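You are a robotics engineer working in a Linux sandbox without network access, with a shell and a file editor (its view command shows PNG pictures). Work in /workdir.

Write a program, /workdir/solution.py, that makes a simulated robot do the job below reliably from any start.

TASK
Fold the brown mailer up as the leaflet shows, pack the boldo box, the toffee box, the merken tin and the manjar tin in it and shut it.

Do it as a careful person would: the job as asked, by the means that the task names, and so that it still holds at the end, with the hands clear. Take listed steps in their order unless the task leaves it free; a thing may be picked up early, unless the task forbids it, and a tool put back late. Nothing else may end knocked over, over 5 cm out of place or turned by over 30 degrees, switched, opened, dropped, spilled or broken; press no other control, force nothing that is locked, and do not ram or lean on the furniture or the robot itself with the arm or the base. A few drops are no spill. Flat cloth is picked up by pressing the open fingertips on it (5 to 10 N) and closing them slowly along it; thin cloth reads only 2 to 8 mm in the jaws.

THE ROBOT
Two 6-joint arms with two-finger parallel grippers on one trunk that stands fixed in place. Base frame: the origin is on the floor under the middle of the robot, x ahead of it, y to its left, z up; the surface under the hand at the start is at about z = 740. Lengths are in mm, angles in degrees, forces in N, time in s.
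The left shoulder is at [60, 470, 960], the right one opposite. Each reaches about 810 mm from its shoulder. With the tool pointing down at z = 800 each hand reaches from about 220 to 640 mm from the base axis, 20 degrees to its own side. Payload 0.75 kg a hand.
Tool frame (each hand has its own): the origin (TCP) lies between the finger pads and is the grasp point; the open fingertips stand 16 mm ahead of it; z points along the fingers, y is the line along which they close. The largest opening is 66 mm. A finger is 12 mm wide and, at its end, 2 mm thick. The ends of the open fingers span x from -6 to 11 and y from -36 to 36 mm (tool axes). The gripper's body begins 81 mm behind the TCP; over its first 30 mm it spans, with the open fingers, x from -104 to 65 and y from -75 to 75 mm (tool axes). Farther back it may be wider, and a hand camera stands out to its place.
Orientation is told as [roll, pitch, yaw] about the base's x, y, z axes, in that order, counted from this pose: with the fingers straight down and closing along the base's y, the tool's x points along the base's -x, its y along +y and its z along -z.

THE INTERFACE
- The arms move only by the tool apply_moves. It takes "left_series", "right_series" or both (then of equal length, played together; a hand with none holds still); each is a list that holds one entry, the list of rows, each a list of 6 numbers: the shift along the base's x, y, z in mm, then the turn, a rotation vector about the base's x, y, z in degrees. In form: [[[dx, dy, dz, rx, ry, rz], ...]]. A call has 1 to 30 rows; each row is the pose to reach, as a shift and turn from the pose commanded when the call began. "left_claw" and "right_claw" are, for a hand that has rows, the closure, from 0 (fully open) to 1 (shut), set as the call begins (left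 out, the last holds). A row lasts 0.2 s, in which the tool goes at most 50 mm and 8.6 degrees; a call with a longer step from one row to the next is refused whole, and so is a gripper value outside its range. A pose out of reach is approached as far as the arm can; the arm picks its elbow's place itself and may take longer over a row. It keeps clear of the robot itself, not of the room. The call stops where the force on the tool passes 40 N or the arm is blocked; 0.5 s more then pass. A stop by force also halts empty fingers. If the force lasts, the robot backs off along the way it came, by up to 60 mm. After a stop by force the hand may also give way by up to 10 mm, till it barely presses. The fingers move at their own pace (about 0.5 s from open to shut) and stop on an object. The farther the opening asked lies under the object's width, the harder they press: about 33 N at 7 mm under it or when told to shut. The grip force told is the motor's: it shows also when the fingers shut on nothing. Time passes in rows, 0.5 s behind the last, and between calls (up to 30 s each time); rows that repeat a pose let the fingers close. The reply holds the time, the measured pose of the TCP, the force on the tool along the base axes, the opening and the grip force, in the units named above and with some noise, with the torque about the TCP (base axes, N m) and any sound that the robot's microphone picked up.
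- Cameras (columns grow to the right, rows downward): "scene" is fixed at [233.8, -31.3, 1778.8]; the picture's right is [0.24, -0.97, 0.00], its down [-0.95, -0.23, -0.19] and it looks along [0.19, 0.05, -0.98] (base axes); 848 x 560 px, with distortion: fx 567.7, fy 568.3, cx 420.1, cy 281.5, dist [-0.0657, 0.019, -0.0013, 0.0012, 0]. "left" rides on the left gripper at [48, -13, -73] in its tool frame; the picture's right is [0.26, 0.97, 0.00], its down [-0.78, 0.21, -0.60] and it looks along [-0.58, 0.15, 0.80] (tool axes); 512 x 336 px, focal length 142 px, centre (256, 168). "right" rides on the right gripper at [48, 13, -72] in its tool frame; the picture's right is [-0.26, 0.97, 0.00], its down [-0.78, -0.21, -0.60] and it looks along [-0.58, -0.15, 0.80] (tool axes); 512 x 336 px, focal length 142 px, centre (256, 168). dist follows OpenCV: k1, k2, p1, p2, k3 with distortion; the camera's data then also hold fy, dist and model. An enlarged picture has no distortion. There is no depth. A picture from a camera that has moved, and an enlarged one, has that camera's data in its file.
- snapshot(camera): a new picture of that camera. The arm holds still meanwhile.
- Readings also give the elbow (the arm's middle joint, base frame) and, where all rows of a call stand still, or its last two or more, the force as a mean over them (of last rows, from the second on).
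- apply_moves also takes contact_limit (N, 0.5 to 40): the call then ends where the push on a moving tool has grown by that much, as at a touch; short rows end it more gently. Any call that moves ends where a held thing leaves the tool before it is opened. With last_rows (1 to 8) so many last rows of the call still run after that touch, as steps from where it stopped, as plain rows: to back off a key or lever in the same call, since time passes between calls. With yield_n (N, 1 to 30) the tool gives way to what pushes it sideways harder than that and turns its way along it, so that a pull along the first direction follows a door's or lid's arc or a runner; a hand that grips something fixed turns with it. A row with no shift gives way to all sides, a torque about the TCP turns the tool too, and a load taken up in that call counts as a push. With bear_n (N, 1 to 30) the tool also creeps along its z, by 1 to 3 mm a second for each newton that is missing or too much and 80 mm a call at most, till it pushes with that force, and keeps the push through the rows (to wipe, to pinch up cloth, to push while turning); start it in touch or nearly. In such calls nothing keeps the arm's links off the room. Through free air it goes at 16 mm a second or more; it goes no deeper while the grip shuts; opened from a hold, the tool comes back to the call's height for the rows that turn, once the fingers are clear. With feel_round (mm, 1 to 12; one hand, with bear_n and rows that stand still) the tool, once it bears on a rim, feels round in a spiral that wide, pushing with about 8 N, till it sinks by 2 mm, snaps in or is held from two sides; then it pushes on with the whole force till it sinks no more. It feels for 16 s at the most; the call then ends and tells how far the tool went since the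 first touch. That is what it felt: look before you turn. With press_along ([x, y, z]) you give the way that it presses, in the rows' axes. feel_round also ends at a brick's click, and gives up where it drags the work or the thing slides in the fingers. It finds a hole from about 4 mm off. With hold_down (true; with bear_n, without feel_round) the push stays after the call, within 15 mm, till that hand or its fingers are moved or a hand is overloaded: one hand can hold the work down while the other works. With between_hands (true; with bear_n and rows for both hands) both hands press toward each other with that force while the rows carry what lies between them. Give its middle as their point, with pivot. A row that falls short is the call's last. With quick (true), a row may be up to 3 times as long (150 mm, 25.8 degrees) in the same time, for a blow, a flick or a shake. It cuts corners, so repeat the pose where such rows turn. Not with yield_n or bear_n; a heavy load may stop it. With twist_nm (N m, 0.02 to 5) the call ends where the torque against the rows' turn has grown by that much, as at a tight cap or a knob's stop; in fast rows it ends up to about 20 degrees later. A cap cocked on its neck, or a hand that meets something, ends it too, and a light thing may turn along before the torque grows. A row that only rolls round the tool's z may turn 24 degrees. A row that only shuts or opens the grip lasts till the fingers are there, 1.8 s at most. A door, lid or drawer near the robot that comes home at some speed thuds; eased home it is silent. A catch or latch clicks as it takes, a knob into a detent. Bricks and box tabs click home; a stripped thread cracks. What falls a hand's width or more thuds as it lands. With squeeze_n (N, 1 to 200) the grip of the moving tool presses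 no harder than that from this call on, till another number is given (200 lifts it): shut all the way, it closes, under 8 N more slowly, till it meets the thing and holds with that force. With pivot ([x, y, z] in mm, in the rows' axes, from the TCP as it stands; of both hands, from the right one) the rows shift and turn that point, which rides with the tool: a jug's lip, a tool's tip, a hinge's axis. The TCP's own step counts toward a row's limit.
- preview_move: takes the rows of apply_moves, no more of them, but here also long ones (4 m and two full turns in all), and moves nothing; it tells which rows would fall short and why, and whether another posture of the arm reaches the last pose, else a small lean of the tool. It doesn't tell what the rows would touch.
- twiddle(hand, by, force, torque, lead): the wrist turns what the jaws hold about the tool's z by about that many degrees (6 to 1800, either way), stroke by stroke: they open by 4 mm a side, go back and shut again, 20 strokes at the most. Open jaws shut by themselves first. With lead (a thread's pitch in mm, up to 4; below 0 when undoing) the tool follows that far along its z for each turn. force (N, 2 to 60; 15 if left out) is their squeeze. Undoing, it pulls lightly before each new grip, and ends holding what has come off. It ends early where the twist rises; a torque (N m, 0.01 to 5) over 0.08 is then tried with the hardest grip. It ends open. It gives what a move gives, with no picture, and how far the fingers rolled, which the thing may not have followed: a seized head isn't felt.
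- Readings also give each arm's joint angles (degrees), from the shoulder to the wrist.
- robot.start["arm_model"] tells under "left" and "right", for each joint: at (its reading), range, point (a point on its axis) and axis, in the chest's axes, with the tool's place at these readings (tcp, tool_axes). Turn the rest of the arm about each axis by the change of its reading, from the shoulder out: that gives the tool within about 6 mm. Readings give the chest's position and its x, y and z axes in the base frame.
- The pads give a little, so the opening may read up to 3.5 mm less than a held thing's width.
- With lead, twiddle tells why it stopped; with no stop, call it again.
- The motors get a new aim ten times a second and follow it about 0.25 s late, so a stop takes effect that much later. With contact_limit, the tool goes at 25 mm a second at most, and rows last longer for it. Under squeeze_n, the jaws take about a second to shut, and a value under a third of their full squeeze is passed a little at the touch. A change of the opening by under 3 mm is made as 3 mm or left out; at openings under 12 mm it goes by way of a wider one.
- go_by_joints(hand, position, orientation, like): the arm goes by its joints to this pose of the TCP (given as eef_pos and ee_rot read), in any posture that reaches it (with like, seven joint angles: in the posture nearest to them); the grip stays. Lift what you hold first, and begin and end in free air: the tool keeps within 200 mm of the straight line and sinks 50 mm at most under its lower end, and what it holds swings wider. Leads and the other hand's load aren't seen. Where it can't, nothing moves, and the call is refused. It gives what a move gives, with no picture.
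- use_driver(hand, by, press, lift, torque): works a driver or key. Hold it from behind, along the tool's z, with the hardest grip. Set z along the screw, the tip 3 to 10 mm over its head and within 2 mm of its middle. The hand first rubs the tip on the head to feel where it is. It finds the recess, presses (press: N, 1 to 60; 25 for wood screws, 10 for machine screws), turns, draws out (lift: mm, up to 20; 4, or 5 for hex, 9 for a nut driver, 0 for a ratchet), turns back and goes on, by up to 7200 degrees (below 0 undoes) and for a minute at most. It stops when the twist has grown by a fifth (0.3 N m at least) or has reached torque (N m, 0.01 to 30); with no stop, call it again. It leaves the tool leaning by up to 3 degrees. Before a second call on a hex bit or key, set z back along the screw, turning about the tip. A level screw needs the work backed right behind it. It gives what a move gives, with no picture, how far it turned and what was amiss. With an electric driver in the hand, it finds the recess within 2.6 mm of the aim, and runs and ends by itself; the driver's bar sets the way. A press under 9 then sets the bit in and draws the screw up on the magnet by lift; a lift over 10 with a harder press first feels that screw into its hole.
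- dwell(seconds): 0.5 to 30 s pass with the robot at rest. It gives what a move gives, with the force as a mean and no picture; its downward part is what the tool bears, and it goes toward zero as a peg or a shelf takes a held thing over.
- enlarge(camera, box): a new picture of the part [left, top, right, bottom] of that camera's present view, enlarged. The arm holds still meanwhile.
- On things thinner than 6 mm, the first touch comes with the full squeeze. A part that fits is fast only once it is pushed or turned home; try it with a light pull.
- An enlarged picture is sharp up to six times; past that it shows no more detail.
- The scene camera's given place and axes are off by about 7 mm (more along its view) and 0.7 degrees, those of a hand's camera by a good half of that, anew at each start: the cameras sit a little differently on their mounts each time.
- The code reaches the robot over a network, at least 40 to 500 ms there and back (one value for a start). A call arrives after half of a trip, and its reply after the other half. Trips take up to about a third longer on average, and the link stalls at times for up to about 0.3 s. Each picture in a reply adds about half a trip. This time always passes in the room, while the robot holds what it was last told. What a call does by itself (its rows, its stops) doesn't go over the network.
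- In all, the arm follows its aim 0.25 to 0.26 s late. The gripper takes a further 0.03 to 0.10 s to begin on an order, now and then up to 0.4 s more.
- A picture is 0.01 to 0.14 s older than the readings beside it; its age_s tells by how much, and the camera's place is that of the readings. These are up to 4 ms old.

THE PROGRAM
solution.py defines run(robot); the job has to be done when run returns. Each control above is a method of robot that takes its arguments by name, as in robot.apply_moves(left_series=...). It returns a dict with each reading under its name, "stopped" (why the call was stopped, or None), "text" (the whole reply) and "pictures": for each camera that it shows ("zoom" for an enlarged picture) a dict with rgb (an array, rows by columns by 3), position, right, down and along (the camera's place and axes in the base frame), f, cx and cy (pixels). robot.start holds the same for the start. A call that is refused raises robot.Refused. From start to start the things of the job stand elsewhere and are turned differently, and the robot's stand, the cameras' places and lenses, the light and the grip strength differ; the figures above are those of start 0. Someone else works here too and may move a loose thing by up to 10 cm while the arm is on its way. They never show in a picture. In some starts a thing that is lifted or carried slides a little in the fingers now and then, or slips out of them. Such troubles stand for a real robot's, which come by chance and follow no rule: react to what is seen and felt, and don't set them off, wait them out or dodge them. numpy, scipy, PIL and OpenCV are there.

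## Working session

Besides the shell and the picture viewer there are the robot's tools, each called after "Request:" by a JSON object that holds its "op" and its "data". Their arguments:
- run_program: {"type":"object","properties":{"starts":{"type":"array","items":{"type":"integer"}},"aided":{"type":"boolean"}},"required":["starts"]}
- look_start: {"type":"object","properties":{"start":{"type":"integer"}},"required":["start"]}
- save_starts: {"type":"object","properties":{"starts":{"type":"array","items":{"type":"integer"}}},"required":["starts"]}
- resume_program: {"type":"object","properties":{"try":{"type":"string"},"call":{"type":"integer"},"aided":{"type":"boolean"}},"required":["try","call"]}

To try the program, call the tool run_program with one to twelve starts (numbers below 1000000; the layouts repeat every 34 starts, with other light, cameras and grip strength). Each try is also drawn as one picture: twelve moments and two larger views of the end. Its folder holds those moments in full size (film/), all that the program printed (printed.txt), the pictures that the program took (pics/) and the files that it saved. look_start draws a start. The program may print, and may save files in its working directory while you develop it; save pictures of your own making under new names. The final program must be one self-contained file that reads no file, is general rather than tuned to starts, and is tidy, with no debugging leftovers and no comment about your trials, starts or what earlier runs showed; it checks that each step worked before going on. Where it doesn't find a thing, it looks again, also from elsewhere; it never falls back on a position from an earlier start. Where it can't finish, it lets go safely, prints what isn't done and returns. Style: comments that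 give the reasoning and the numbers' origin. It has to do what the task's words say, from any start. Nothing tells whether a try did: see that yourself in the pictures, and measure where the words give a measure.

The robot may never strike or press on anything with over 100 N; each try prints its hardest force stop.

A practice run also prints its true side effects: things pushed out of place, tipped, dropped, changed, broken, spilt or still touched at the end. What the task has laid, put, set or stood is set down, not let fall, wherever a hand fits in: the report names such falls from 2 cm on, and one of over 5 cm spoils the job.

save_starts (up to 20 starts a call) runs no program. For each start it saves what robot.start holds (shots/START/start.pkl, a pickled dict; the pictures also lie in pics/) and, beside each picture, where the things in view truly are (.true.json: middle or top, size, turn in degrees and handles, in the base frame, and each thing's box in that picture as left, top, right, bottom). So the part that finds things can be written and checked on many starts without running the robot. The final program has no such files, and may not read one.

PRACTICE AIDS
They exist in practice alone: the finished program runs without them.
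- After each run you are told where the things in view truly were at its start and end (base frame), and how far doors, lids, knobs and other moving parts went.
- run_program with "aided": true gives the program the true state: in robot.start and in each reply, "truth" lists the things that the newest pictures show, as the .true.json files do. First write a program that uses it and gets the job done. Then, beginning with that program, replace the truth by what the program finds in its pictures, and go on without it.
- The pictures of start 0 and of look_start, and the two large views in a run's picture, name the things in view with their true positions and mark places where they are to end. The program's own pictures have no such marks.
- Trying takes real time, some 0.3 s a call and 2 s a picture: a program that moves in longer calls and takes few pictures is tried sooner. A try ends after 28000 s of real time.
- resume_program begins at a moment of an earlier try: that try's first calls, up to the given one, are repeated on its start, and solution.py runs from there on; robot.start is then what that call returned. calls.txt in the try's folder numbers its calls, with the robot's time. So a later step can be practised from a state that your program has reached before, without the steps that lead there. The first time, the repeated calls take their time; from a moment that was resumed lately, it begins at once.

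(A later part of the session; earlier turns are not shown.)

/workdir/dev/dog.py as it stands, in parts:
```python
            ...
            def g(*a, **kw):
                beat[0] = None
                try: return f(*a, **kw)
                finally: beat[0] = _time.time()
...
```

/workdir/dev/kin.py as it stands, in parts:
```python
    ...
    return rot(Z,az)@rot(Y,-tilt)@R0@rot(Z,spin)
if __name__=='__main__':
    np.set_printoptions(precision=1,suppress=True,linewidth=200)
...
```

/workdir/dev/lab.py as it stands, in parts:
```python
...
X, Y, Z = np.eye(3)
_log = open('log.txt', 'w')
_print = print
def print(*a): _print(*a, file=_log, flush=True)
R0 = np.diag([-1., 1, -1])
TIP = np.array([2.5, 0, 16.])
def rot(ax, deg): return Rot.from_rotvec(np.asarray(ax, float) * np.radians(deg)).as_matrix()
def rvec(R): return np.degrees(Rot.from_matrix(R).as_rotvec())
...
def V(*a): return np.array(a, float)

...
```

```bash
cd /workdir/dev && cat > an1.py <<'EOF'
import numpy as np,pickle
exec(open('lab.py').read().replace("open('log.txt', 'w')","__import__('sys').stdout"))
np.set_printoptions(precision=2,suppress=True,linewidth=200)
IDX=[0,1,3,4,5,6]
class Kin:
    def __init__(s,m):
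        s.at=np.array(m['at'])[IDX]; s.pt=np.array(m['point'])[IDX]+[0,0,960]; s.ax=np.array(m['axis'])[IDX]; s.ax/=np.linalg.norm(s.ax,axis=1)[:,None]
        s.p=np.array(m['tcp'])+[0,0,960]; s.R=Rot.from_matrix(np.array(m['tool_axes']).T).as_matrix()
    def fk(s,q):
        R=np.eye(3);t=np.zeros(3);A=[];P=[]
        for i in range(6):
            A.append(R@s.ax[i]);P.append(R@s.pt[i]+t)
            r=rot(s.ax[i],q[i]-s.at[i]); t=t+R@(s.pt[i]-r@s.pt[i]); R=R@r
        p=R@s.p+t; A=np.array(A);P=np.array(P)
        return p,R@s.R,np.vstack([np.cross(A,p-P).T*np.pi/180,A.T])
    def ik(s,p,R,q):
        q=np.array(q,float)
        for _ in range(8):
            a,b,J=s.fk(q); q+=np.linalg.solve(J,np.r_[p-a,rvec(R@b.T)])
        return q
if __name__=='__main__':
  import matplotlib; 
EOF
python3 -c "import matplotlib" ; sed -i '/^if __name__/,$d' an1.py; cat > an2.py <<'EOF'
from an1 import *
for st in (20,23,14):
    am,T,data=pickle.load(open(f'../runs/009_start{st}/data.pkl','rb'))
    for h in ('left','right'):
        K=Kin(am[h]); E=[];TQ=[];Q=[];D=[];prev=None;FE=[];G=[]
        for d in data:
            if d['h']!=h: continue
            r=d['r']; q=np.array(r[h+'_joint angles'])[IDX]; p,R,J=K.fk(q)
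            pr=np.array(r[h+'_eef_pos']); Rr=Rot.from_euler('xyz',r[h+'_ee_rot'],degrees=True).as_matrix()@R0
            FE.append(np.r_[pr-p,rvec(Rr@R.T)])
            qm=K.ik(pr,Rr,q); qc=K.ik(*d['cmd'],q)
            tq=J[:3].T@np.array(r[h+'_contact_force'])*180/np.pi/1000+J[3:].T@np.array(r[h+'_wrist_torque'])
            E.append(qm-qc);TQ.append(tq);Q.append(q);D.append(qc-prev if prev is not None else qc*0);prev=qc
        E,TQ,Q,D=map(np.array,(E,TQ,Q,D))
        print(st,h,'fk err',np.abs(FE).max(0))
        for j in range(6):
            A=np.c_[TQ[:,j],np.ones(len(E))]; c=np.linalg.lstsq(A,E[:,j],rcond=None)[0]
            up=D[:,j]>1;dn=D[:,j]<-1
            print('  j',j,'deg/Nm,off',c,'res %.2f'%np.std(A@c-E[:,j]),'| up %.2f+-%.2f dn %.2f+-%.2f'%(E[up,j].mean(),E[up,j].std(),E[dn,j].mean(),E[dn,j].std()),'| tq up %.2f+-%.2f dn %.2f+-%.2f'%(TQ[up,j].mean(),TQ[up,j].std(),TQ[dn,j].mean(),TQ[dn,j].std()))
EOF
python3 an2.py
```

```text
20 left fk err [0.71 0.73 0.87 0.13 0.14 0.13]
  j 0 deg/Nm,off [0.05 0.  ] res 0.16 | up -0.00+-0.16 dn 0.02+-0.10 | tq up 0.13+-0.77 dn 0.16+-0.81
  j 1 deg/Nm,off [0.18 0.1 ] res 0.62 | up -0.30+-0.32 dn 0.75+-0.57 | tq up 0.59+-0.78 dn 0.84+-1.08
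  j 2 deg/Nm,off [ 0.1  -0.36] res 0.34 | up -0.60+-0.41 dn 0.00+-0.39 | tq up -2.22+-2.12 dn 3.50+-0.79
  j 3 deg/Nm,off [-0.94 -0.51] res 1.51 | up -1.38+-1.75 dn 0.34+-1.63 | tq up 0.06+-0.32 dn 0.05+-0.23
  j 4 deg/Nm,off [-0.03  1.05] res 0.44 | up 1.07+-0.43 dn 1.01+-0.49 | tq up 2.33+-0.89 dn -1.33+-1.36
  j 5 deg/Nm,off [-4.77  0.45] res 1.61 | up 0.48+-1.55 dn 0.59+-1.98 | tq up 0.02+-0.05 dn -0.03+-0.05
20 right fk err [0.57 0.68 0.75 0.15 0.12 0.09]
  j 0 deg/Nm,off [ 0.05 -0.08] res 0.15 | up -0.15+-0.10 dn -0.07+-0.11 | tq up -0.23+-0.71 dn 0.14+-1.03
  j 1 deg/Nm,off [0.07 0.48] res 0.90 | up 0.20+-1.12 dn 1.03+-0.61 | tq up 1.19+-1.13 dn 0.74+-0.86
  j 2 deg/Nm,off [ 0.12 -0.34] res 1.12 | up -0.68+-0.43 dn -0.16+-1.80 | tq up -3.40+-1.02 dn 3.81+-1.67
  j 3 deg/Nm,off [ 0.12 -0.19] res 0.84 | up -0.66+-0.88 dn 0.30+-0.79 | tq up -0.08+-0.38 dn 0.07+-0.31
  j 4 deg/Nm,off [-0.05  1.02] res 0.68 | up 1.10+-0.96 dn 1.00+-0.48 | tq up 1.58+-2.32 dn -1.41+-2.06
  j 5 deg/Nm,off [-7.64 -0.08] res 0.86 | up -0.42+-1.29 dn 0.16+-0.81 | tq up 0.03+-0.05 dn -0.01+-0.05
23 left fk err [0.67 0.74 0.72 0.14 0.13 0.11]
  j 0 deg/Nm,off [ 0.06 -0.07] res 0.21 | up -0.08+-0.22 dn -0.06+-0.15 | tq up 0.13+-0.93 dn 0.11+-0.84
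  j 1 deg/Nm,off [0.11 0.34] res 0.66 | up -0.13+-0.38 dn 0.95+-0.62 | tq up 0.91+-0.82 dn 0.89+-1.20
  j 2 deg/Nm,off [ 0.13 -0.4 ] res 0.43 | up -0.68+-0.53 dn 0.12+-0.46 | tq up -2.25+-2.39 dn 3.83+-0.80
  j 3 deg/Nm,off [-0.94 -0.49] res 1.54 | up -1.24+-1.73 dn 0.22+-1.92 | tq up 0.04+-0.33 dn 0.03+-0.31
  j 4 deg/Nm,off [-0.07  0.94] res 0.48 | up 0.88+-0.43 dn 1.00+-0.54 | tq up 2.36+-0.96 dn -1.32+-1.52
  j 5 deg/Nm,off [-3.43  0.26] res 1.61 | up 0.36+-1.70 dn 0.47+-2.04 | tq up 0.01+-0.07 dn -0.03+-0.05
23 right fk err [0.6  0.61 0.86 0.1  0.13 0.1 ]
  j 0 deg/Nm,off [ 0.08 -0.04] res 0.20 | up -0.13+-0.17 dn -0.02+-0.15 | tq up -0.12+-0.76 dn 0.06+-0.94
  j 1 deg/Nm,off [0.17 0.54] res 0.83 | up 0.41+-1.07 dn 1.13+-0.64 | tq up 0.96+-1.22 dn 0.83+-1.14
  j 2 deg/Nm,off [ 0.09 -0.62] res 1.07 | up -0.86+-0.68 dn -0.48+-1.60 | tq up -2.86+-1.11 dn 3.05+-1.71
  j 3 deg/Nm,off [ 0.21 -0.1 ] res 0.80 | up -0.52+-0.90 dn 0.41+-0.65 | tq up -0.04+-0.35 dn 0.09+-0.24
  j 4 deg/Nm,off [-0.02  1.17] res 0.76 | up 1.22+-1.05 dn 1.07+-0.49 | tq up 1.19+-2.13 dn -1.13+-1.79
  j 5 deg/Nm,off [-5.7   0.03] res 0.87 | up -0.25+-1.11 dn 0.41+-0.99 | tq up 0.01+-0.06 dn -0.01+-0.06
14 left fk err [0.53 0.6  0.65 0.15 0.15 0.11]
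  j 0 deg/Nm,off [ 0.02 -0.06] res 0.18 | up -0.15+-0.20 dn 0.01+-0.16 | tq up 0.35+-0.82 dn 0.07+-0.71
  j 1 deg/Nm,off [0.15 0.23] res 0.65 | up -0.24+-0.36 dn 0.83+-0.56 | tq up 0.67+-0.71 dn 0.87+-1.09
  j 2 deg/Nm,off [ 0.12 -0.09] res 0.32 | up -0.37+-0.40 dn 0.33+-0.34 | tq up -2.25+-2.23 dn 3.78+-0.73
  j 3 deg/Nm,off [-0.61 -0.46] res 1.35 | up -1.20+-1.52 dn 0.26+-1.54 | tq up 0.07+-0.35 dn 0.07+-0.30
  j 4 deg/Nm,off [-0.03  0.8 ] res 0.30 | up 0.77+-0.19 dn 0.79+-0.36 | tq up 2.33+-0.98 dn -1.32+-1.32
  j 5 deg/Nm,off [-5.42  0.33] res 1.36 | up 0.25+-1.30 dn 0.53+-1.81 | tq up 0.01+-0.05 dn -0.01+-0.06
14 right fk err [0.65 0.59 0.69 0.14 0.09 0.11]
  j 0 deg/Nm,off [0.04 0.  ] res 0.20 | up -0.04+-0.18 dn 0.02+-0.18 | tq up -0.10+-0.79 dn 0.21+-1.11
  j 1 deg/Nm,off [0.12 0.03] res 0.78 | up -0.31+-0.76 dn 0.66+-0.68 | tq up 1.31+-1.18 dn 0.63+-1.09
  j 2 deg/Nm,off [0.13 0.13] res 0.68 | up -0.28+-0.39 dn 0.57+-1.06 | tq up -3.34+-0.81 dn 3.78+-1.36
  j 3 deg/Nm,off [ 0.38 -0.21] res 0.87 | up -0.70+-0.94 dn 0.38+-0.66 | tq up -0.00+-0.41 dn 0.04+-0.25
  j 4 deg/Nm,off [-0.08  1.  ] res 0.51 | up 0.93+-0.69 dn 1.06+-0.49 | tq up 1.53+-2.24 dn -1.51+-2.06
  j 5 deg/Nm,off [-6.65  0.08] res 0.87 | up -0.21+-1.06 dn 0.55+-1.00 | tq up 0.01+-0.06 dn -0.02+-0.06Traceback (most recent call last):
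  File "<string>", line 1, in <module>
    import matplotlib
ModuleNotFoundError: No module named 'matplotlib'
```

```bash
cd /workdir/dev && cat > an2.py <<'EOF'
from an1 import *
for st in (14,):
    am,T,data=pickle.load(open(f'../runs/009_start{st}/data.pkl','rb'))
    for h in ('left',):
        K=Kin(am[h]); prev=None
        for d in data[:40]:
            if d['h']!=h: continue
            r=d['r']; q=np.array(r[h+'_joint angles'])[IDX]; p,R,J=K.fk(q)
            pr=np.array(r[h+'_eef_pos']); Rr=Rot.from_euler('xyz',r[h+'_ee_rot'],degrees=True).as_matrix()@R0
            qm=K.ik(pr,Rr,q); qc=K.ik(*d['cmd'],q)
            f=lambda a,n=6:''.join(f'{x:{n}.1f}' for x in a)
            print(f(q[[1,2,3,4]]),'|',f(qc-prev if prev is not None else qc*0),'|',f(qm-qc,5),'|',f(pr+Rr@TIP-d['cmd'][0]-d['cmd'][1]@TIP,5));prev=qc
EOF
python3 an2.py
```

```text
  53.3  49.3   0.2  78.7 |    0.0   0.0   0.0   0.0   0.0   0.0 |  -0.0 -0.5  1.2  0.2  0.6  0.0 |  -4.3  5.2 -0.7
  53.4  51.8   0.1  76.8 |   -0.4  -1.3   3.6  -0.0  -2.3  -0.4 |   0.1  0.9 -0.1  0.1  1.2 -0.0 |  -4.5  4.7 -8.4
  22.0 113.4  58.7  34.1 |  -27.0 -31.3  62.3  61.8 -42.0-140.5 |   0.3  0.8 -0.8 -3.0  0.4  3.0 |  -1.5  0.8 -5.9
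  21.9 112.7  59.1  34.5 |   -0.1   1.2  -1.8  -0.8   0.3   0.9 |   0.3 -0.4  0.2 -1.9  0.6  1.9 |  -5.0  0.6  0.0
  42.1  64.5  20.8  69.8 |   30.9  19.9 -48.3 -40.1  34.8 -25.4 |   0.0 -0.2  0.4 -0.0  0.9  0.5 |  -3.2  4.1 -1.0
  43.1  62.4  20.6  70.9 |   -0.4   0.9  -1.8  -0.1   1.0  -0.0 |   0.1  0.1 -0.0 -0.3  1.1  0.6 |  -3.3  3.4 -1.1
  26.8 114.5  78.4  24.9 |  -18.3 -17.2  52.2  59.5 -45.3  37.5 |   0.2  1.0 -0.2 -2.1  0.4  1.6 |  -5.1  1.2 -9.0
  25.7 116.2  79.2  24.5 |    0.2  -1.1   2.0   2.1  -0.3  -2.1 |  -0.0  1.0 -0.4 -3.0  0.3  2.9 |  -2.6  2.4 -8.4
  35.6  83.0  15.5  70.9 |   -9.1  10.5 -33.3 -67.2  45.6  25.2 |  -0.1  0.3 -0.4  0.2  1.1  0.3 |  -2.4  0.8 -0.2
  35.7  84.0  15.0  70.2 |   -0.3  -0.5   1.6   0.1  -1.0  -0.6 |   0.2  0.9 -0.9 -0.3  1.4  0.5 |  -2.0  0.0 -2.4
  29.2  89.7 -34.4  49.1 |   46.4  -5.2   4.2 -50.7 -20.2 134.0 |  -0.1 -0.3  0.5  1.0  0.4 -1.3 |  -2.2  4.0 -1.1
  30.4  87.8 -34.7  49.9 |    0.3   1.1  -1.6   0.2   0.5  -0.1 |  -0.2 -0.3  0.2  0.5  0.7 -0.8 |   0.7  4.1  0.2
  45.7  56.9  22.1  66.2 |  -26.3  14.9 -30.9  57.7  16.4-138.3 |  -0.0  0.2  0.2 -0.5  0.7  0.7 |  -1.5  3.8 -4.0
  46.2  55.9  21.9  67.0 |    0.6  -0.2  -0.3  -0.2   0.3   0.9 |  -0.1  0.9 -0.5 -0.4  1.2  0.1 |  -1.1  3.7 -7.7
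  35.1  73.7  -4.7  65.8 |    5.3 -11.1  17.1 -27.3  -0.7 128.8 |  -0.2  0.9  0.2  0.3  0.7 -0.6 |  -2.1  5.1 -9.6
  35.0  73.6  -4.8  66.8 |    0.3  -0.8  -0.1  -0.0   0.9   0.3 |  -0.1  1.6  0.3  0.2  0.8 -0.5 |  -3.4  6.0-16.1
  29.0  92.4  -0.8  56.2 |   -3.5  -5.6  19.2   4.3 -10.5  15.4 |  -0.0  1.1  0.0 -0.0  0.6 -0.4 |  -2.8  4.1 -9.4
  28.9  92.4  -0.6  56.4 |   -1.0   0.2  -0.5   0.1   0.3  -1.1 |  -0.2  1.0  0.4  0.1  0.5 -0.2 |  -3.3  6.0 -9.9
  10.4 118.3  14.6  45.9 |   -0.2 -18.5  26.9  15.2 -11.4 -62.2 |  -0.1  0.9 -0.5 -0.0  1.2 -0.1 |  -2.0  1.9 -3.6
   9.8 118.3  14.4  46.8 |    1.0  -0.6  -1.0  -0.5   1.3   1.6 |  -0.2  0.8  0.5  0.3  0.9 -0.4 |  -5.0  6.0 -7.2
  13.4 103.9   5.4  64.2 |  -16.0   4.5 -14.0  -8.6  17.3 -76.5 |   0.1 -0.1 -0.0  0.1  1.0  0.2 |  -3.7  1.3  0.5
  13.9 102.7   5.4  64.9 |    0.7   0.5  -1.1  -0.0   0.6   0.8 |  -0.2  0.0 -0.1  0.0  1.2 -0.4 |  -2.3  3.5  0.3
  45.2  70.7  42.7  64.8 |    7.3  31.2 -32.5  38.1   0.5 -47.0 |  -0.2  0.0  0.3 -0.8  0.6  0.5 |  -0.4  5.5 -3.5
  45.4  69.6  42.6  66.0 |   -0.5  -0.2  -0.9  -0.4   1.2   0.5 |   0.0  0.5  0.2 -0.5  0.7  0.5 |  -3.6  3.6 -6.7
   9.9 131.1  54.7  21.6 |   -3.2 -35.5  62.2  13.7 -44.5 142.0 |  -0.0  0.5 -0.5 -2.1  0.7  1.9 |  -1.2  0.5 -2.8
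   9.2 132.5  55.6  21.1 |    0.9  -0.7   1.3   1.2  -0.8  -0.6 |  -0.3  0.5 -0.3 -2.2  0.9  1.9 |  -1.2  2.4 -3.2
  35.8  70.2  -4.5  68.2 |    2.5  27.2 -63.0 -62.3  47.5 123.5 |   0.1 -0.0  0.3 -0.2  0.6 -0.3 |  -3.0  2.4 -1.9
  35.9  71.0  -4.6  68.4 |    0.4  -1.7   1.9  -0.1  -0.2   0.4 |  -0.1  1.8 -0.8 -0.3  0.9 -0.2 |  -0.3  2.4-12.0
   9.7 130.6 -58.1  36.3 |   22.2 -24.6  59.1 -55.9 -32.1  -1.7 |   0.1  0.1 -0.3  2.0  0.9 -2.1 |  -2.0  3.0 -1.5
   9.4 130.5 -57.2  36.5 |    0.0  -0.3  -1.1   1.7   0.7  -2.1 |   0.1  0.1  0.7  1.3  0.3 -1.6 |  -4.4  6.7 -5.3
  38.9  76.5  -6.4  62.2 |   -5.8  29.8 -53.8  52.6  25.4   4.3 |  -0.1 -0.2  0.5 -0.5  0.6 -0.8 |  -0.4  5.8 -1.3
  39.0  76.1  -6.3  62.8 |   -0.0  -0.4  -0.2   0.0   0.5  -0.1 |  -0.0  0.3  0.3 -0.4  0.7 -0.5 |  -1.1  5.5 -4.6
  30.3  82.8   9.8  59.6 |    1.7  -9.9   6.9  16.2  -3.2 -95.9 |   0.1  1.5  0.2 -0.4  0.8  0.3 |  -2.7  6.0-14.7
  29.0  84.0  10.0  59.4 |    0.3  -1.5   2.0  -0.0  -0.5   0.3 |  -0.1  1.7 -0.6 -0.2  1.1 -0.1 |  -0.2  3.5-12.0
  10.9 115.3 -36.6  33.4 |   -5.5 -17.3  31.6 -49.2 -26.3 -43.8 |  -0.3  0.8 -0.9  2.4  1.3 -2.3 |  -0.4  2.1 -5.1
  10.8 114.5 -36.1  33.8 |   -0.2   0.5  -1.9   1.4   1.0  -1.8 |  -0.1  0.3  0.1  1.6  0.9 -1.9 |  -3.2  4.1 -5.4
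  28.6 104.7  55.7  41.7 |  -15.7  18.6 -10.1  95.0   8.2-103.4 |  -0.1 -0.6  0.6 -1.6  0.5  1.2 |  -2.9  5.5 -0.3
  28.7 104.0  55.4  42.0 |    1.1  -0.6  -0.3  -0.6  -0.2   1.9 |  -0.5  0.2  0.2 -1.3  1.1  0.9 |  -2.0  6.4 -4.4
  43.1  64.8  -8.4  60.6 |   14.0  14.7 -39.5 -66.0  18.8  89.5 |  -0.4 -0.1  0.5  0.8  0.7 -1.2 |  -1.4  5.0 -2.1
  43.2  64.7  -8.6  60.5 |   -0.9  -0.4   0.8   0.2  -0.5  -0.9 |  -0.3  0.3 -0.4  0.4  1.1 -0.7 |  -0.2  3.0 -1.9
```

```bash
cd /workdir/dev && cat > vis0.py <<'EOF'
from an1 import *
from scipy.optimize import least_squares
from scipy.ndimage import map_coordinates
HALF=[(276.5,0),(276.5,66),(274.9,74),(270.3,80.8),(263.5,85.4),(255.5,87),(225,87),(225,92),(218,92.5),(200,141),(164,141),(141,127),(129.5,116.5),(122,107),(117.5,96),(115,100),(112.5,102),(111,127),(97,151),(64,151),(59.5,146.5),(57.5,146.5),(57.5,161.5),(53.5,163),(50,224.5),(-50,224.5),(-53.5,163),(-57.5,161.5),(-57.5,146.5),(-59.5,146.5),(-64,151),(-97,151),(-111,127),(-112.5,102),(-114,100),(-114,11),(-106,7),(-104,0)]
OUT=np.array(HALF+[(u,-v) for u,v in HALF[-2:0:-1]])
def samples(poly,step=4):
    P=[];N=[]
    for a,b in zip(poly,np.roll(poly,-1,0)):
        l=np.linalg.norm(b-a); k=int(l/step)
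        for t in (np.arange(k)+.5)/max(k,1):
            p=a+(b-a)*t
            if abs(p[1])>224 and 15<abs(p[0])<44: continue
            P.append(p);N.append([(b-a)[1]/l,-(b-a)[0]/l])
    return np.array(P),np.array(N)
SP,SN=samples(OUT)
def cam(c): return np.array(c['position'],float),Rot.from_matrix(np.c_[c['right'],c['down'],c['along']]).as_matrix()
def proj(c,pose,P):
    d=(P-pose[0])@pose[1]; z=np.maximum(d[...,2],1); x=d[...,0]/z;y=d[...,1]/z
    if 'dist' in c:
        k1,k2,p1,p2,k3=c['dist']; r2=x*x+y*y; k=1+k1*r2+k2*r2*r2
        x,y=x*k+2*p1*x*y+p2*(r2+2*x*x),y*k+p1*(r2+2*y*y)+2*p2*x*y
    return np.stack([c['cx']+c['f']*x,c['cy']+c.get('fy',c['f'])*y],-1)-0.5
def samp(im,p): return map_coordinates(im,[p[...,1],p[...,0]],order=1,mode='constant',cval=np.nan)
def fit(c,W,dbg=None,ranges=(14,8,4,2.5,2.5)):
    rgb=c['rgb'].astype('f4'); s=rgb.sum(2)+30
    chroma=(rgb[...,0]-rgb[...,2])/s
    card=np.clip(chroma/0.12,0,1)*(s>200)
    dark=cv2.dilate(cv2.morphologyEx((s<230).astype('u1'),cv2.MORPH_OPEN,np.ones((5,5),'u1')),np.ones((5,5),'u1')).astype('f4')
    feat=(rgb[...,0]-0.75*rgb[...,2]); feat/=np.median(feat[card>.8])
    P=W(SP);Pn=W(SP+SN*.5); p0,R0_=cam(c); piv=p0+R0_[:,2]*80
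    def pose(x): r=rot(x[3:],1); return piv+r@(p0-piv)+x[:3],r@R0_
    x=np.zeros(6)
    for rg in ranges:
        a=proj(c,pose(x),P); t=np.roll(a,-1,0)-np.roll(a,1,0); T=W(SP+np.c_[-SN[:,1],SN[:,0]]*.5)
        t=proj(c,pose(x),T)-a; t/=np.linalg.norm(t,axis=1)[:,None]+1e-9; n=np.c_[t[:,1],-t[:,0]]; n*=np.sign((n*(proj(c,pose(x),Pn)-a)).sum(1))[:,None]
        ks=np.arange(-rg-1,rg+1.01,.25); Q=a[:,None]+ks[None,:,None]*n[:,None]
        f=samp(feat if rg<5 else card,Q); g=np.nan_to_num(f[:,:-8]-f[:,8:])*(np.nan_to_num(samp(dark,Q),nan=1)[:,4:-4]<.1); k2=ks[4:-4]
        i=np.argmax(g-0.01*np.abs(k2),1); gm=g[np.arange(len(g)),i]; w=np.clip(g-.7*gm[:,None],0,None)*(np.abs(k2-k2[i][:,None])<1.5); off=(w*k2).sum(1)/(w.sum(1)+1e-9)
        ok=(gm>.35)&(((P-pose(x)[0])@pose(x)[1][:,2])>30); tg=a+n*off[:,None]
        if ok.sum()<20: return None
        r=least_squares(lambda x:np.r_[((proj(c,pose(x),P[ok])-tg[ok])*n[ok]).sum(1),x[:3]/30,x[3:]/10],x,loss='soft_l1' if rg>5 else 'cauchy',f_scale=max(.3,rg/8)); x=r.x
    res=r.fun[:-6]; C=np.linalg.inv(r.jac.T@r.jac)*.3**2
    if dbg is not None:
        im=cv2.resize(c['rgb'][...,::-1],None,fx=2,fy=2)
        for q in proj(c,cam(c),P): cv2.circle(im,tuple(np.int32(np.clip(q*2+1,-9,5000))),1,(255,0,0),-1)
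        for q,o in zip(proj(c,pose(x),P),ok): cv2.circle(im,tuple(np.int32(np.clip(q*2+1,-9,5000))),1,(0,255,0) if o else (0,0,255),-1)
        dbg.append(im)
    return pose(x),(np.abs(res)<.7).sum(),np.median(np.abs(res)),np.sqrt(np.diag(C))
if __name__=='__main__':
  out={}
  for st in (20,23,14):
    am,T,data=pickle.load(open(f'../runs/009_start{st}/data.pkl','rb'))
    m=T['brown mailer']; ks=[k for k in T if 'pivot' in T[k] and ('inner' in k)]
    d=np.array(T['left inner wall']['centre'])-T['right inner wall']['centre']; yaw=np.degrees(np.arctan2(-d[0],d[1]))
    W=lambda P:np.c_[P,np.full(len(P),2.8)]@rot(Z,yaw).T+[*m['centre'][:2],740]
    dbg=[]; out[st]=[]
    for d in data:
        if d['pic'] is None: continue
        h=d['h'];r=d['r'];c=d['pic']; f=fit(c,W,dbg)
        if f is None: continue
        (p,R),n,med,sd=f; p0,Rc=cam(c)
        pr=np.array(r[h+'_eef_pos']); Rr=Rot.from_euler('xyz',r[h+'_ee_rot'],degrees=True).as_matrix()@R0
        dR=R@Rc.T; tip=pr+Rr@TIP; e=p+dR@(tip-p0)-tip
        if st==20: print(st,h,n,'%.2f'%med,'tip',np.round(e,1),'rot',np.round(rvec(dR),1),'tool',np.round(Rr.T@rvec(dR),1),'sd %.1f'%sd[:3].max())
        out[st].append(dict(h=h,q=np.array(r[h+'_joint angles'])[IDX],pr=pr,Rr=Rr,e=e,dR=dR,n=n,med=med,sd=sd,cmd=d['cmd'],camp=Rr.T@(p0-pr),camR=Rr.T@Rc))
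    out[st]=(am,out[st])
    if st==20: cv2.imwrite('../tmp/v.png',cv2.resize(np.vstack([np.hstack(dbg[i:i+3]) for i in (0,3,30)]),None,fx=.55,fy=.55,interpolation=cv2.INTER_AREA))
  pickle.dump(out,open('truevsread.pkl','wb'))
EOF
python3 vis0.py
```

```text
20 left 158 0.09 tip [-4.4 -3.7 -4.1] rot [-0.5 -2.1 -3.6] tool [-1.3 -1.7  3.6] sd 0.2
20 left 280 0.13 tip [-2.9 -0.7 -5.7] rot [ 2.2 -3.4 -2.8] tool [-0.2  2.   4.5] sd 0.1
20 left 96 0.13 tip [-2.  -5.3 -6.6] rot [-1.5 -3.1 -2.6] tool [0.6 2.4 3.6] sd 1.4
20 left 190 0.12 tip [-4.3 -0.4 -6.6] rot [ 2.2 -3.4 -2.9] tool [-0.6  1.6  4.6] sd 0.1
20 left 256 0.11 tip [-0.3 -2.  -6.2] rot [ 0.3 -2.7 -3.6] tool [-1.1  2.2  3.7] sd 0.1
20 left 216 0.10 tip [-6.9 -8.6 -1.8] rot [ 0.3 -1.5 -4.4] tool [ 0.1 -2.   4.2] sd 0.5
20 left 143 0.12 tip [-1.7 -4.  -5.3] rot [-0.2 -3.6 -2.7] tool [-0.9  2.1  3.9] sd 0.5
20 left 190 0.10 tip [-4.6 -6.2 -3.1] rot [-0.2 -2.1 -3.8] tool [-0.6 -2.   3.9] sd 0.3
20 left 158 0.11 tip [-4.2 -6.7 -3.1] rot [-0.4 -2.  -4. ] tool [ 0.1 -2.   4. ] sd 0.3
20 left 230 0.10 tip [-1.6 -4.7 -3.9] rot [-0.4 -2.5 -3.9] tool [-1.5 -0.8  4.3] sd 0.2
20 left 291 0.10 tip [ 1.4 -3.5 -4.2] rot [ 0.3 -2.5 -3.8] tool [-1.3  2.   3.9] sd 0.2
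20 left 109 0.10 tip [-2.  -3.5 -8.5] rot [-0.3 -3.9 -2.5] tool [0.6 2.2 4. ] sd 0.8
20 left 207 0.10 tip [-4.4 -4.1 -3.8] rot [ 1.  -3.4 -3.4] tool [-0.3 -1.3  4.7] sd 0.2
20 left 161 0.10 tip [-2.7 -8.8 -2.8] rot [ 0.  -2.6 -3.7] tool [ 2.5 -0.3  3.8] sd 0.4
20 left 196 0.10 tip [ -9.  -12.5  -4. ] rot [ 0.5 -0.4 -5.1] tool [ 2.5 -0.   4.4] sd 0.3
20 left 178 0.14 tip [-4.4 -9.5 -3.4] rot [-0.8 -2.2 -4.1] tool [ 2.6 -0.2  4. ] sd 0.2
20 left 239 0.12 tip [-4.5 -4.9 -4.5] rot [-1.1 -2.6 -3.6] tool [-0.3 -2.   4.1] sd 0.2
20 left 280 0.10 tip [-4.8 -9.6  0. ] rot [ 0.9 -1.7 -4.3] tool [-1.3 -1.1  4.4] sd 0.2
20 left 169 0.10 tip [-2.4 -1.1 -7.5] rot [ 0.8 -3.8 -2.8] tool [-0.4  2.   4.4] sd 0.8
20 left 150 0.10 tip [-2.9 -4.1 -2.3] rot [ 0.1 -2.4 -4. ] tool [-2.  -0.8  4.2] sd 0.5
20 left 252 0.11 tip [-2.8 -4.6 -4.5] rot [-0.2 -2.8 -3.7] tool [-0.6 -1.7  4.3] sd 0.2
20 left 227 0.09 tip [-5.7 -1.8 -6.7] rot [ 1.  -3.5 -3.1] tool [-1.5 -0.3  4.5] sd 0.2
20 left 242 0.08 tip [-4.5 -2.1 -6.2] rot [ 1.8 -3.5 -2.8] tool [-1.2 -0.2  4.7] sd 0.3
20 left 203 0.12 tip [-4.7 -4.3 -4.8] rot [-0.5 -3.  -3.4] tool [-1.  -1.5  4.2] sd 0.3
20 right 178 0.11 tip [-0.4  2.4 -3.2] rot [-0.8 -1.9  0.5] tool [ 1.3 -1.4 -0.8] sd 0.3
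20 right 216 0.09 tip [-6.8  3.6 -5.1] rot [-1.5  0.1  0.9] tool [ 1.1  1.1 -0.9] sd 0.4
20 right 95 0.13 tip [ 1.6  2.2 -3.8] rot [-1.5 -1.7  0.6] tool [ 0.1 -2.2 -0.6] sd 0.4
20 right 181 0.10 tip [-6.5  1.7 -5.9] rot [-1.5 -0.6  0.8] tool [ 1.6  0.3 -0.9] sd 0.3
20 right 206 0.10 tip [-0.9 -2.5 -6.9] rot [-1.3 -0.8  0.6] tool [-0.   1.5 -0.7] sd 0.1
20 right 260 0.13 tip [-2.7 -2.6 -7.2] rot [-1.7 -1.   0.3] tool [ 1.2  1.6 -0.2] sd 0.2
20 right 162 0.11 tip [-1.2  0.5 -4. ] rot [-1.2 -1.7  0.2] tool [ 1.7 -1.1 -0.4] sd 0.2
20 right 185 0.10 tip [-2.3  4.4 -3.4] rot [-0.3 -1.5  0.8] tool [-0.  -1.2 -1.3] sd 0.5
20 right 207 0.11 tip [-1.2 -0.1 -5. ] rot [-1.1 -1.7 -0.2] tool [ 2.  -0.5 -0.2] sd 0.4
20 right 203 0.12 tip [-0.1 -1.6 -4.5] rot [-1.2 -1.3  0.1] tool [ 1.1  1.3 -0.3] sd 0.1
20 right 181 0.13 tip [-6.3  3.1 -7. ] rot [-1.3 -0.5  0.7] tool [ 0.8  0.8 -1.1] sd 0.3
20 right 251 0.12 tip [-4.8 -1.2 -7.6] rot [-1.8 -0.7  0.5] tool [ 1.5  1.3 -0.2] sd 0.2
20 right 187 0.12 tip [-5.4  1.  -7.4] rot [-1.4 -0.7  0.6] tool [ 1.2  0.8 -0.9] sd 0.3
20 right 253 0.14 tip [ 0.6 -1.8 -4.2] rot [-0.9 -1.   0.7] tool [ 0.6  1.1 -0.9] sd 0.1
20 right 161 0.11 tip [ 2.6  1.9 -4. ] rot [-1.3 -1.8  0.2] tool [-0.4 -2.1 -0.3] sd 0.3
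20 right 250 0.16 tip [-3.2 -0.9 -6.5] rot [-1.1 -0.7  0.8] tool [ 0.5  1.  -1. ] sd 0.1
20 right 134 0.07 tip [-0.9  5.7 -1.1] rot [ 0.1 -1.3  1.2] tool [ 0.5 -1.4 -0.9] sd 0.5
20 right 210 0.11 tip [ 2.8 -1.4 -4.2] rot [-1.5 -1.1 -0.3] tool [-1.1  1.5  0.2] sd 0.1
20 right 184 0.11 tip [-1.7  1.2 -4.4] rot [-0.4 -1.2  0.9] tool [ 0.8 -0.4 -1.3] sd 0.2
20 right 225 0.11 tip [-0.7 -1.7 -5.7] rot [-1.3 -1.3  0.1] tool [ 1.3  1.2 -0.3] sd 0.2
20 right 242 0.11 tip [ 1.2 -1.2 -7. ] rot [-2.1 -0.8 -0.5] tool [-1.3  1.6  1. ] sd 0.2
20 right 193 0.11 tip [-0.5 -1.6 -4.6] rot [-1.3 -1.6 -0.2] tool [1.9 0.8 0.1] sd 0.2
20 right 258 0.13 tip [-0.5 -2.7 -4.9] rot [-1.1 -1.1  0.6] tool [ 1.   1.2 -0.7] sd 0.1
20 right 254 0.11 tip [-3.   1.2 -7.9] rot [-1.6  0.5  1. ] tool [-1.8  0.4 -0.6] sd 0.3
```

View /workdir/tmp/v.png

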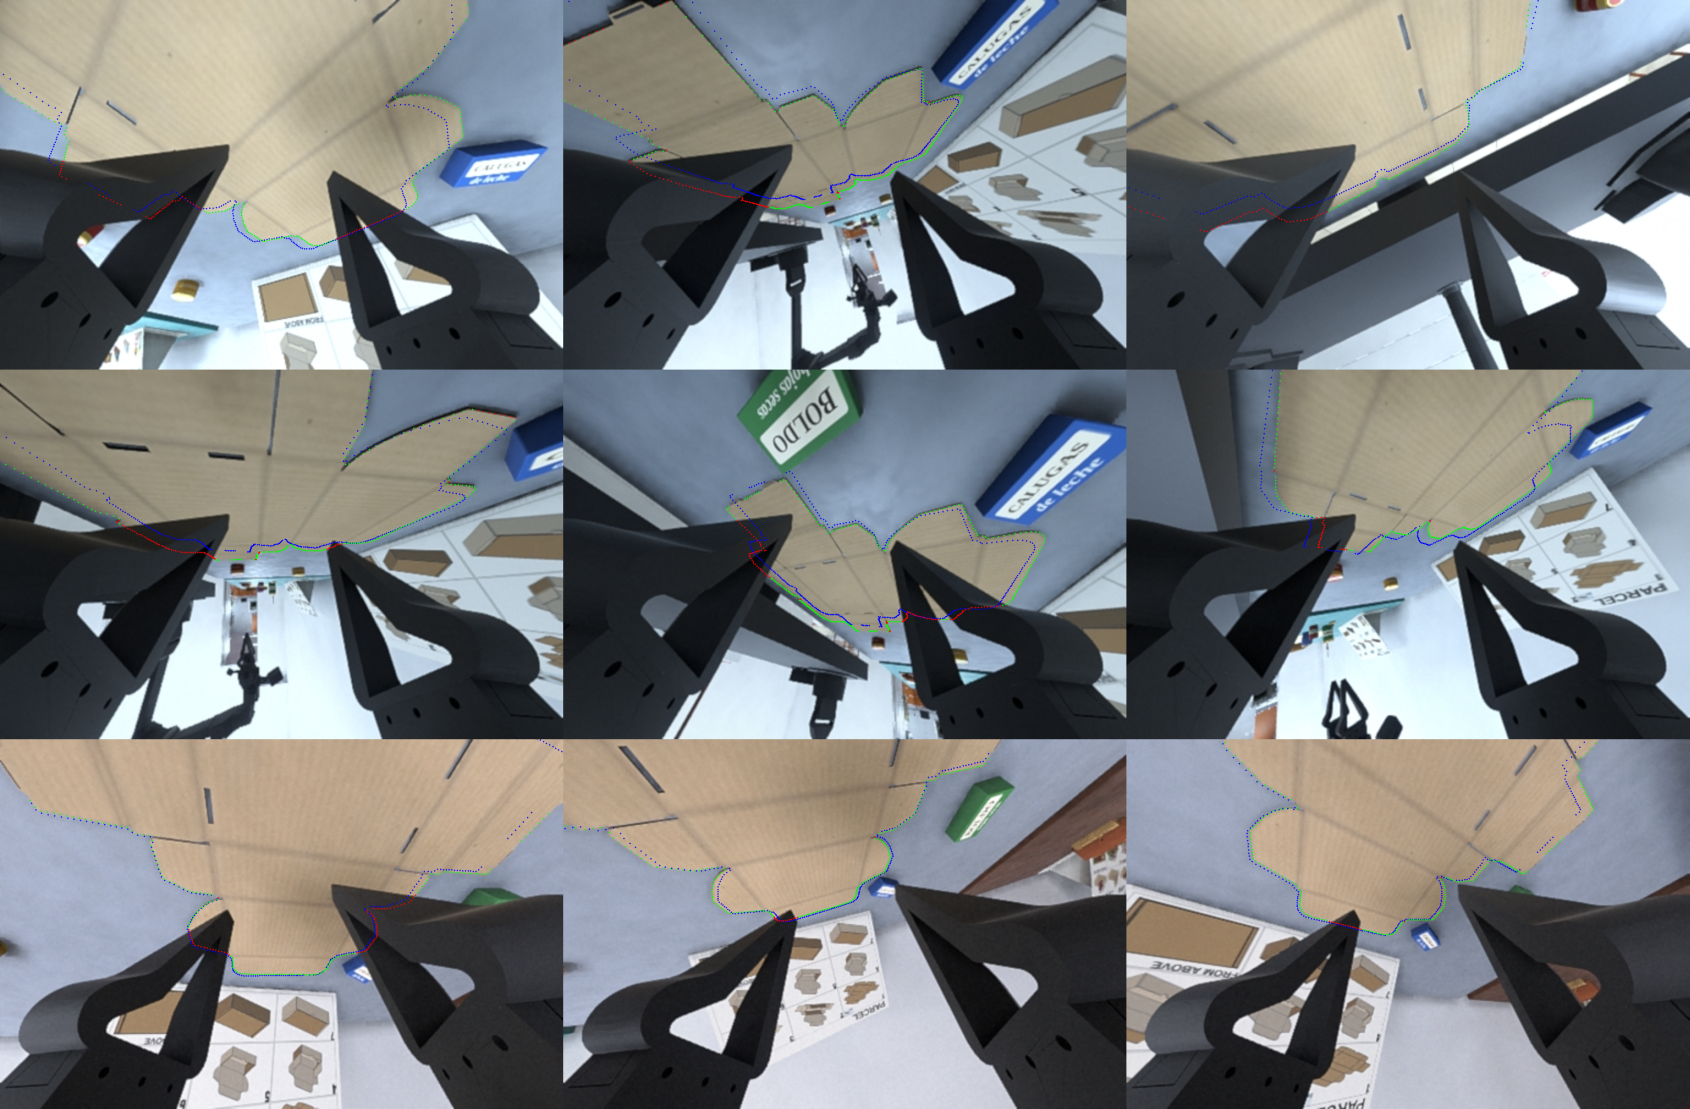

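```bash
cd /workdir/dev && cat > an3.py <<'EOF'
from an1 import *
out=pickle.load(open('truevsread.pkl','rb'))
def grav(K,q):
    # gravity torque per joint of a lumped arm (N m)
    R=np.eye(3);t=np.zeros(3);A=[];P=[]
    for i in range(6):
        A.append(R@K.ax[i]);P.append(R@K.pt[i]+t)
        r=rot(K.ax[i],q[i]-K.at[i]); t=t+R@(K.pt[i]-r@K.pt[i]); R=R@r
    p=R@K.p+t; Rt=R@K.R
    ms=[(1,.8,(P[1]+P[2])/2+(P[2]-P[1])*.2),(2,.35,(P[2]+P[3])/2),(3,.4,(P[3]+P[4])/2),(4,.15,P[4]+Rt[:,2]*45),(5,.65,p+Rt@V(-15,0,-105))]
    return np.array([sum(m*9.81*A[j]@np.cross((c-P[j])/1000,-Z) for k,m,c in ms if k>=j) for j in range(6)])
def design(K,d,mode):
    q=K.ik(d['pr'],d['Rr'],d['q']); p,R,J=K.fk(q); r=R@TIP
    Jt=J.copy(); Jt[:3]+=np.cross(J[3:].T,r).T*np.pi/180
    C=np.zeros((6,6)); C[:3,:3]=R; C[3:,3:]=R
    g=grav(K,q); cols=[Jt,C]
    if 'g' in mode: cols.append(Jt[:,1:]*g[1:])
    if 's' in mode: cols.append(Jt[:,3:]*np.tanh(g[3:]/0.03))
    if 'q' in mode: cols.append(Jt*(q-[40,30,85,0,60,0])/100)
    if 'd' in mode: cols.append(Jt*np.clip((K.ik(*d['cmd'],q)-q+[0,.5,0,0,.9,0])/.2,-1,1))
    if 'b' in mode: cols.append(np.eye(6))
    return np.hstack(cols)
if __name__=='__main__':
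 for mode in ('','g','gs','gq','gd','gsb'):
  print('mode',mode)
  for st,(am,ds) in out.items():
    for h in ('left','right'):
        K=Kin(am[h]); D=[d for d in ds if d['h']==h and d['n']>120 and d['med']<.2]
        A=np.array([design(K,d,mode) for d in D]); b=np.array([np.r_[d['e'],rvec(d['dR'])] for d in D]); w=np.array([1,1,1,4,4,4.])
        def solve(i): 
            a=(A[i]*w[:,None]).reshape(-1,A.shape[2]); return np.linalg.solve(a.T@a+np.eye(a.shape[1])*.02,a.T@(b[i]*w).ravel())
        cv=np.array([A[k]@solve(np.arange(len(D))!=k)-b[k] for k in range(len(D))])
        x=solve(np.arange(len(D)))
        print(' ',st,h[0],len(D),'cv rms',np.sqrt((cv**2).mean(0)), np.round(x,1) if mode in('g','gs') else '')
EOF
python3 an3.py
```

```text
mode 
  20 l 22 cv rms [1.3  1.48 0.72 0.2  0.26 0.16] 
  20 r 23 cv rms [0.57 0.61 0.48 0.09 0.09 0.08] 
  23 l 21 cv rms [0.81 1.14 1.   0.2  0.18 0.12] 
  23 r 24 cv rms [2.18 3.01 1.06 0.28 0.34 0.25] 
  14 l 21 cv rms [1.22 1.17 0.43 0.15 0.18 0.14] 
  14 r 23 cv rms [1.22 1.72 0.75 0.18 0.16 0.2 ] 
mode g
  20 l 22 cv rms [1.12 1.35 0.5  0.25 0.21 0.14] [ 1.2 -0.7 -0.1 -1.6 -1.9 -1.   2.3 -0.6  4.1  0.1  0.1  1.1  0.   0.2  0.6  0.4 -0.5]
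  20 r 23 cv rms [0.59 0.62 0.46 0.1  0.1  0.09] [ 0.7  0.4 -0.3 -2.2 -0.1  0.7  1.8  0.9  2.6  0.1 -0.3  0.6 -0.   0.  -0.   0.1  0.1]
  23 l 21 cv rms [0.79 1.19 0.89 0.21 0.19 0.12] [ 0.2  0.7 -0.8 -1.1 -0.1  2.8 -4.7 -2.4  5.9  0.2  0.1 -2.7 -0.   0.2 -0.1  0.1  0.4]
  23 r 24 cv rms [1.81 2.57 0.8  0.36 0.38 0.15] [ 0.4 -2.1  0.5  1.8 -4.8  0.6 -0.4  4.1 -2.   0.1  0.1  0.5  0.   0.7  1.2 -0.4 -3.2]
  14 l 21 cv rms [1.04 0.98 0.5  0.2  0.19 0.12] [-0.6 -0.3 -0.5  3.  -1.   0.4 -3.9  2.9  7.5 -0.2 -0.  -0.5 -0.   0.3  0.4  0.1 -1.2]
  14 r 23 cv rms [1.04 1.42 0.73 0.21 0.21 0.13] [-0.1 -0.9 -0.1  2.1 -2.1  0.2 -2.1 -0.9  3.   0.1 -0.1  0.3 -0.   0.5  0.8 -0.3 -2. ]
mode gs
  20 l 22 cv rms [1.17 1.31 0.5  0.26 0.21 0.14] [ 1.2 -0.6 -0.1 -1.6 -1.9 -1.   2.3 -0.6  4.   0.   0.1  1.1  0.   0.2  1.2  0.3 -1.7 -0.1  0.   0. ]
  20 r 23 cv rms [0.56 0.6  0.44 0.1  0.1  0.09] [ 0.7  0.4 -0.3 -2.2 -0.1  0.7  1.8  0.9  2.6  0.  -0.2  0.6 -0.   0.1  0.1  0.6  0.4 -0.  -0.1 -0. ]
  23 l 21 cv rms [0.78 1.22 0.89 0.22 0.2  0.12] [ 0.2  0.7 -0.7 -1.1 -0.1  2.8 -4.7 -2.4  5.9  0.2  0.1 -2.7 -0.   0.2 -0.3  0.4 -0.9  0.1 -0.   0.1]
  23 r 24 cv rms [1.82 2.57 0.81 0.34 0.4  0.15] [ 0.4 -2.   0.4  1.8 -4.8  0.7 -0.5  4.2 -2.1  0.   0.1  0.5  0.   0.8  0.6  0.3 -1.8  0.2 -0.1 -0.1]
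  14 l 21 cv rms [1.05 0.94 0.5  0.2  0.19 0.13] [-0.6 -0.3 -0.5  3.  -1.   0.4 -3.9  2.9  7.5 -0.2 -0.  -0.5 -0.   0.3  0.6 -0.5 -2.6 -0.   0.1  0.1]
  14 r 23 cv rms [1.05 1.41 0.74 0.2  0.23 0.13] [-0.1 -0.9 -0.1  2.1 -2.1  0.2 -2.2 -0.9  3.   0.1 -0.1  0.3 -0.   0.5  0.6  0.1 -1.4  0.1 -0.1 -0. ]
mode gq
  20 l 22 cv rms [1.13 1.02 0.57 0.25 0.22 0.16] 
  20 r 23 cv rms [0.31 0.27 0.38 0.09 0.09 0.13] 
  23 l 21 cv rms [0.5  0.8  0.88 0.2  0.21 0.21] 
  23 r 24 cv rms [1.53 2.06 1.21 0.29 0.38 0.24] 
  14 l 21 cv rms [0.86 0.67 0.46 0.17 0.19 0.16] 
  14 r 23 cv rms [0.99 1.29 0.58 0.16 0.17 0.16] 
mode gd
  20 l 22 cv rms [1.15 1.34 0.5  0.26 0.21 0.15] 
  20 r 23 cv rms [0.63 0.64 0.47 0.1  0.09 0.09] 
  23 l 21 cv rms [0.91 1.16 0.92 0.2  0.2  0.12] 
  23 r 24 cv rms [1.86 2.57 0.88 0.33 0.37 0.18] 
  14 l 21 cv rms [1.12 0.93 0.54 0.21 0.2  0.14] 
  14 r 23 cv rms [0.98 1.39 0.74 0.22 0.22 0.15] 
mode gsb
  20 l 22 cv rms [0.5  0.79 0.42 0.11 0.07 0.08] 
  20 r 23 cv rms [0.43 0.38 0.32 0.1  0.09 0.08] 
  23 l 21 cv rms [0.64 0.7  0.79 0.15 0.17 0.09] 
  23 r 24 cv rms [0.71 0.83 0.55 0.12 0.17 0.08] 
  14 l 21 cv rms [0.81 0.75 0.35 0.12 0.1  0.09] 
  14 r 23 cv rms [0.43 0.53 0.47 0.1  0.09 0.07] 
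```

```bash
cd /workdir/dev && cat > an4.py <<'EOF'
from an3 import *
from scipy.optimize import least_squares
sets=[]
for st in (20,23,14):
    am,T,data=pickle.load(open(f'../runs/009_start{st}/data.pkl','rb'))
    for h in ('left','right'):
        K=Kin(am[h]); S=[];prev=None
        for d in data:
            if d['h']!=h: continue
            r=d['r']; q=np.array(r[h+'_joint angles'])[IDX]
            pr=np.array(r[h+'_eef_pos']); Rr=Rot.from_euler('xyz',r[h+'_ee_rot'],degrees=True).as_matrix()@R0
            p,R=d['cmd']
            if prev is not None:
                qq=prev[2];path=[];dv=rvec(R@prev[1].T);t0=prev[0]+prev[1]@TIP
                n=12 if d['pic'] is not None else 1
                for t in (np.arange(n)+1)/n:
                    Rt=rot(dv,t)@prev[1]; qq=K.ik(t0+(p+R@TIP-t0)*t-Rt@TIP,Rt,qq); path.append(qq)
                _,_,J=K.fk(qq); J[:3]+=np.cross(J[3:].T,R@TIP).T*np.pi/180
                S.append((np.array(path),grav(K,qq),J,R,np.r_[pr+Rr@TIP-p-R@TIP,rvec(Rr@R.T)]))
            prev=(p,R,K.ik(p,R,q))
        sets.append((st,h,S))
pickle.dump(sets,open('fric.pkl','wb'))
def pred(x,S):
    qa=S[0][0][0];o=[]
    for path,g,J,R,e in S:
        w=x[:6]+x[6]*np.abs(g)*[0,1,0,0,0,0]+x[7]*np.abs(g)*[0,0,1,0,0,0]
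        for q in path: qa=np.clip(qa,q-w,q+w)
        b=np.r_[0,x[8:13]*g[1:]]+np.r_[0,x[13:15],0,0,0]
        o.append(J@(qa-q+b)+np.r_[x[15:18],0,0,0]+np.r_[0,0,0,x[18:21]]+np.r_[0,0,0,R@x[21:24]]-e)
    return np.array(o)
for st,h,S in sets:
    x0=np.r_[.15,.6,.5,.3,.3,.3,np.zeros(18)]
    r=least_squares(lambda x:np.r_[(pred(x,S)*[1,1,1,3,3,3]).ravel(),(x-x0)*.3],x0,loss='soft_l1')
    print(st,h[0],'w',r.x[:8],'sag',r.x[8:15],'c',r.x[15:],'rms',np.sqrt((pred(r.x,S)**2).mean(0)),'raw',np.std([s[4] for s in S],0))
print(np.array([s[1] for s in sets[0][2]])[::6])
EOF
python3 an4.py
```

```text
20 l w [0.06 0.33 0.09 0.21 0.18 0.15 0.06 0.09] sag [ 0.12  0.09  0.19 -0.19  1.79  0.14 -0.2 ] c [-0.54  0.49  6.54  0.29  0.17  0.02  0.16 -0.13  0.18] rms [0.9  0.83 1.05 0.12 0.13 0.15] raw [1.41 1.48 4.38 0.45 0.35 0.26]
20 r w [ 0.08  0.29  0.63  0.2   0.22  0.17  0.07 -0.06] sag [0.13 0.   0.5  0.25 1.32 0.2  0.14] c [-0.4  -0.97  6.46 -0.17  0.13  0.07 -0.09 -0.19 -0.35] rms [0.97 0.77 1.19 0.14 0.15 0.15] raw [1.61 1.4  5.   0.42 0.46 0.21]
23 l w [0.09 0.24 0.22 0.25 0.24 0.25 0.08 0.09] sag [ 0.14  0.05  1.02  0.31  1.4   0.29 -0.14] c [ 0.03  0.31  7.31  0.11  0.1  -0.03  0.15 -0.16  0.17] rms [1.27 0.91 1.34 0.15 0.15 0.21] raw [2.14 1.85 4.89 0.47 0.4  0.33]
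23 r w [ 0.09 -0.34  0.57  0.24  0.12  0.16  0.15 -0.06] sag [ 0.23  0.04  0.18  0.37  0.7  -0.62 -0.18] c [-0.84 -0.92  5.04 -0.39  0.36  0.07 -0.16 -0.31 -0.22] rms [1.31 1.22 1.89 0.19 0.28 0.18] raw [2.06 1.8  5.77 0.42 0.59 0.22]
14 l w [0.08 0.35 0.35 0.23 0.18 0.19 0.06 0.01] sag [ 0.17  0.03  0.22  0.24 -0.25 -0.42  0.16] c [-0.24  1.09  3.45  0.39  0.21 -0.08  0.17 -0.09  0.09] rms [1.04 0.94 0.87 0.12 0.14 0.15] raw [1.55 1.93 4.54 0.44 0.41 0.26]
14 r w [ 0.11  0.07  0.52  0.15  0.23  0.18  0.1  -0.01] sag [ 0.14  0.21  0.67  0.36  0.44  0.22 -0.68] c [-2.35 -1.95  7.52 -0.22  0.18 -0.03 -0.23 -0.18 -0.27] rms [1.07 0.92 1.46 0.18 0.15 0.14] raw [1.65 1.58 5.1  0.42 0.51 0.21]
[[ 0.    9.33  3.66  0.    0.1   0.  ]
 [ 0.    6.41  2.69 -0.21 -0.21 -0.02]
 [ 0.    9.02  3.74 -0.32  0.1  -0.03]
 [ 0.    5.32  3.13 -0.11  0.16  0.01]
 [ 0.    4.8   2.65 -0.08  0.11  0.05]
 [ 0.    8.19  3.34  0.13 -0.01  0.01]
 [ 0.    6.98  2.94 -0.33 -0.13 -0.02]
 [ 0.    5.28  2.49 -0.19 -0.16  0.06]]
```

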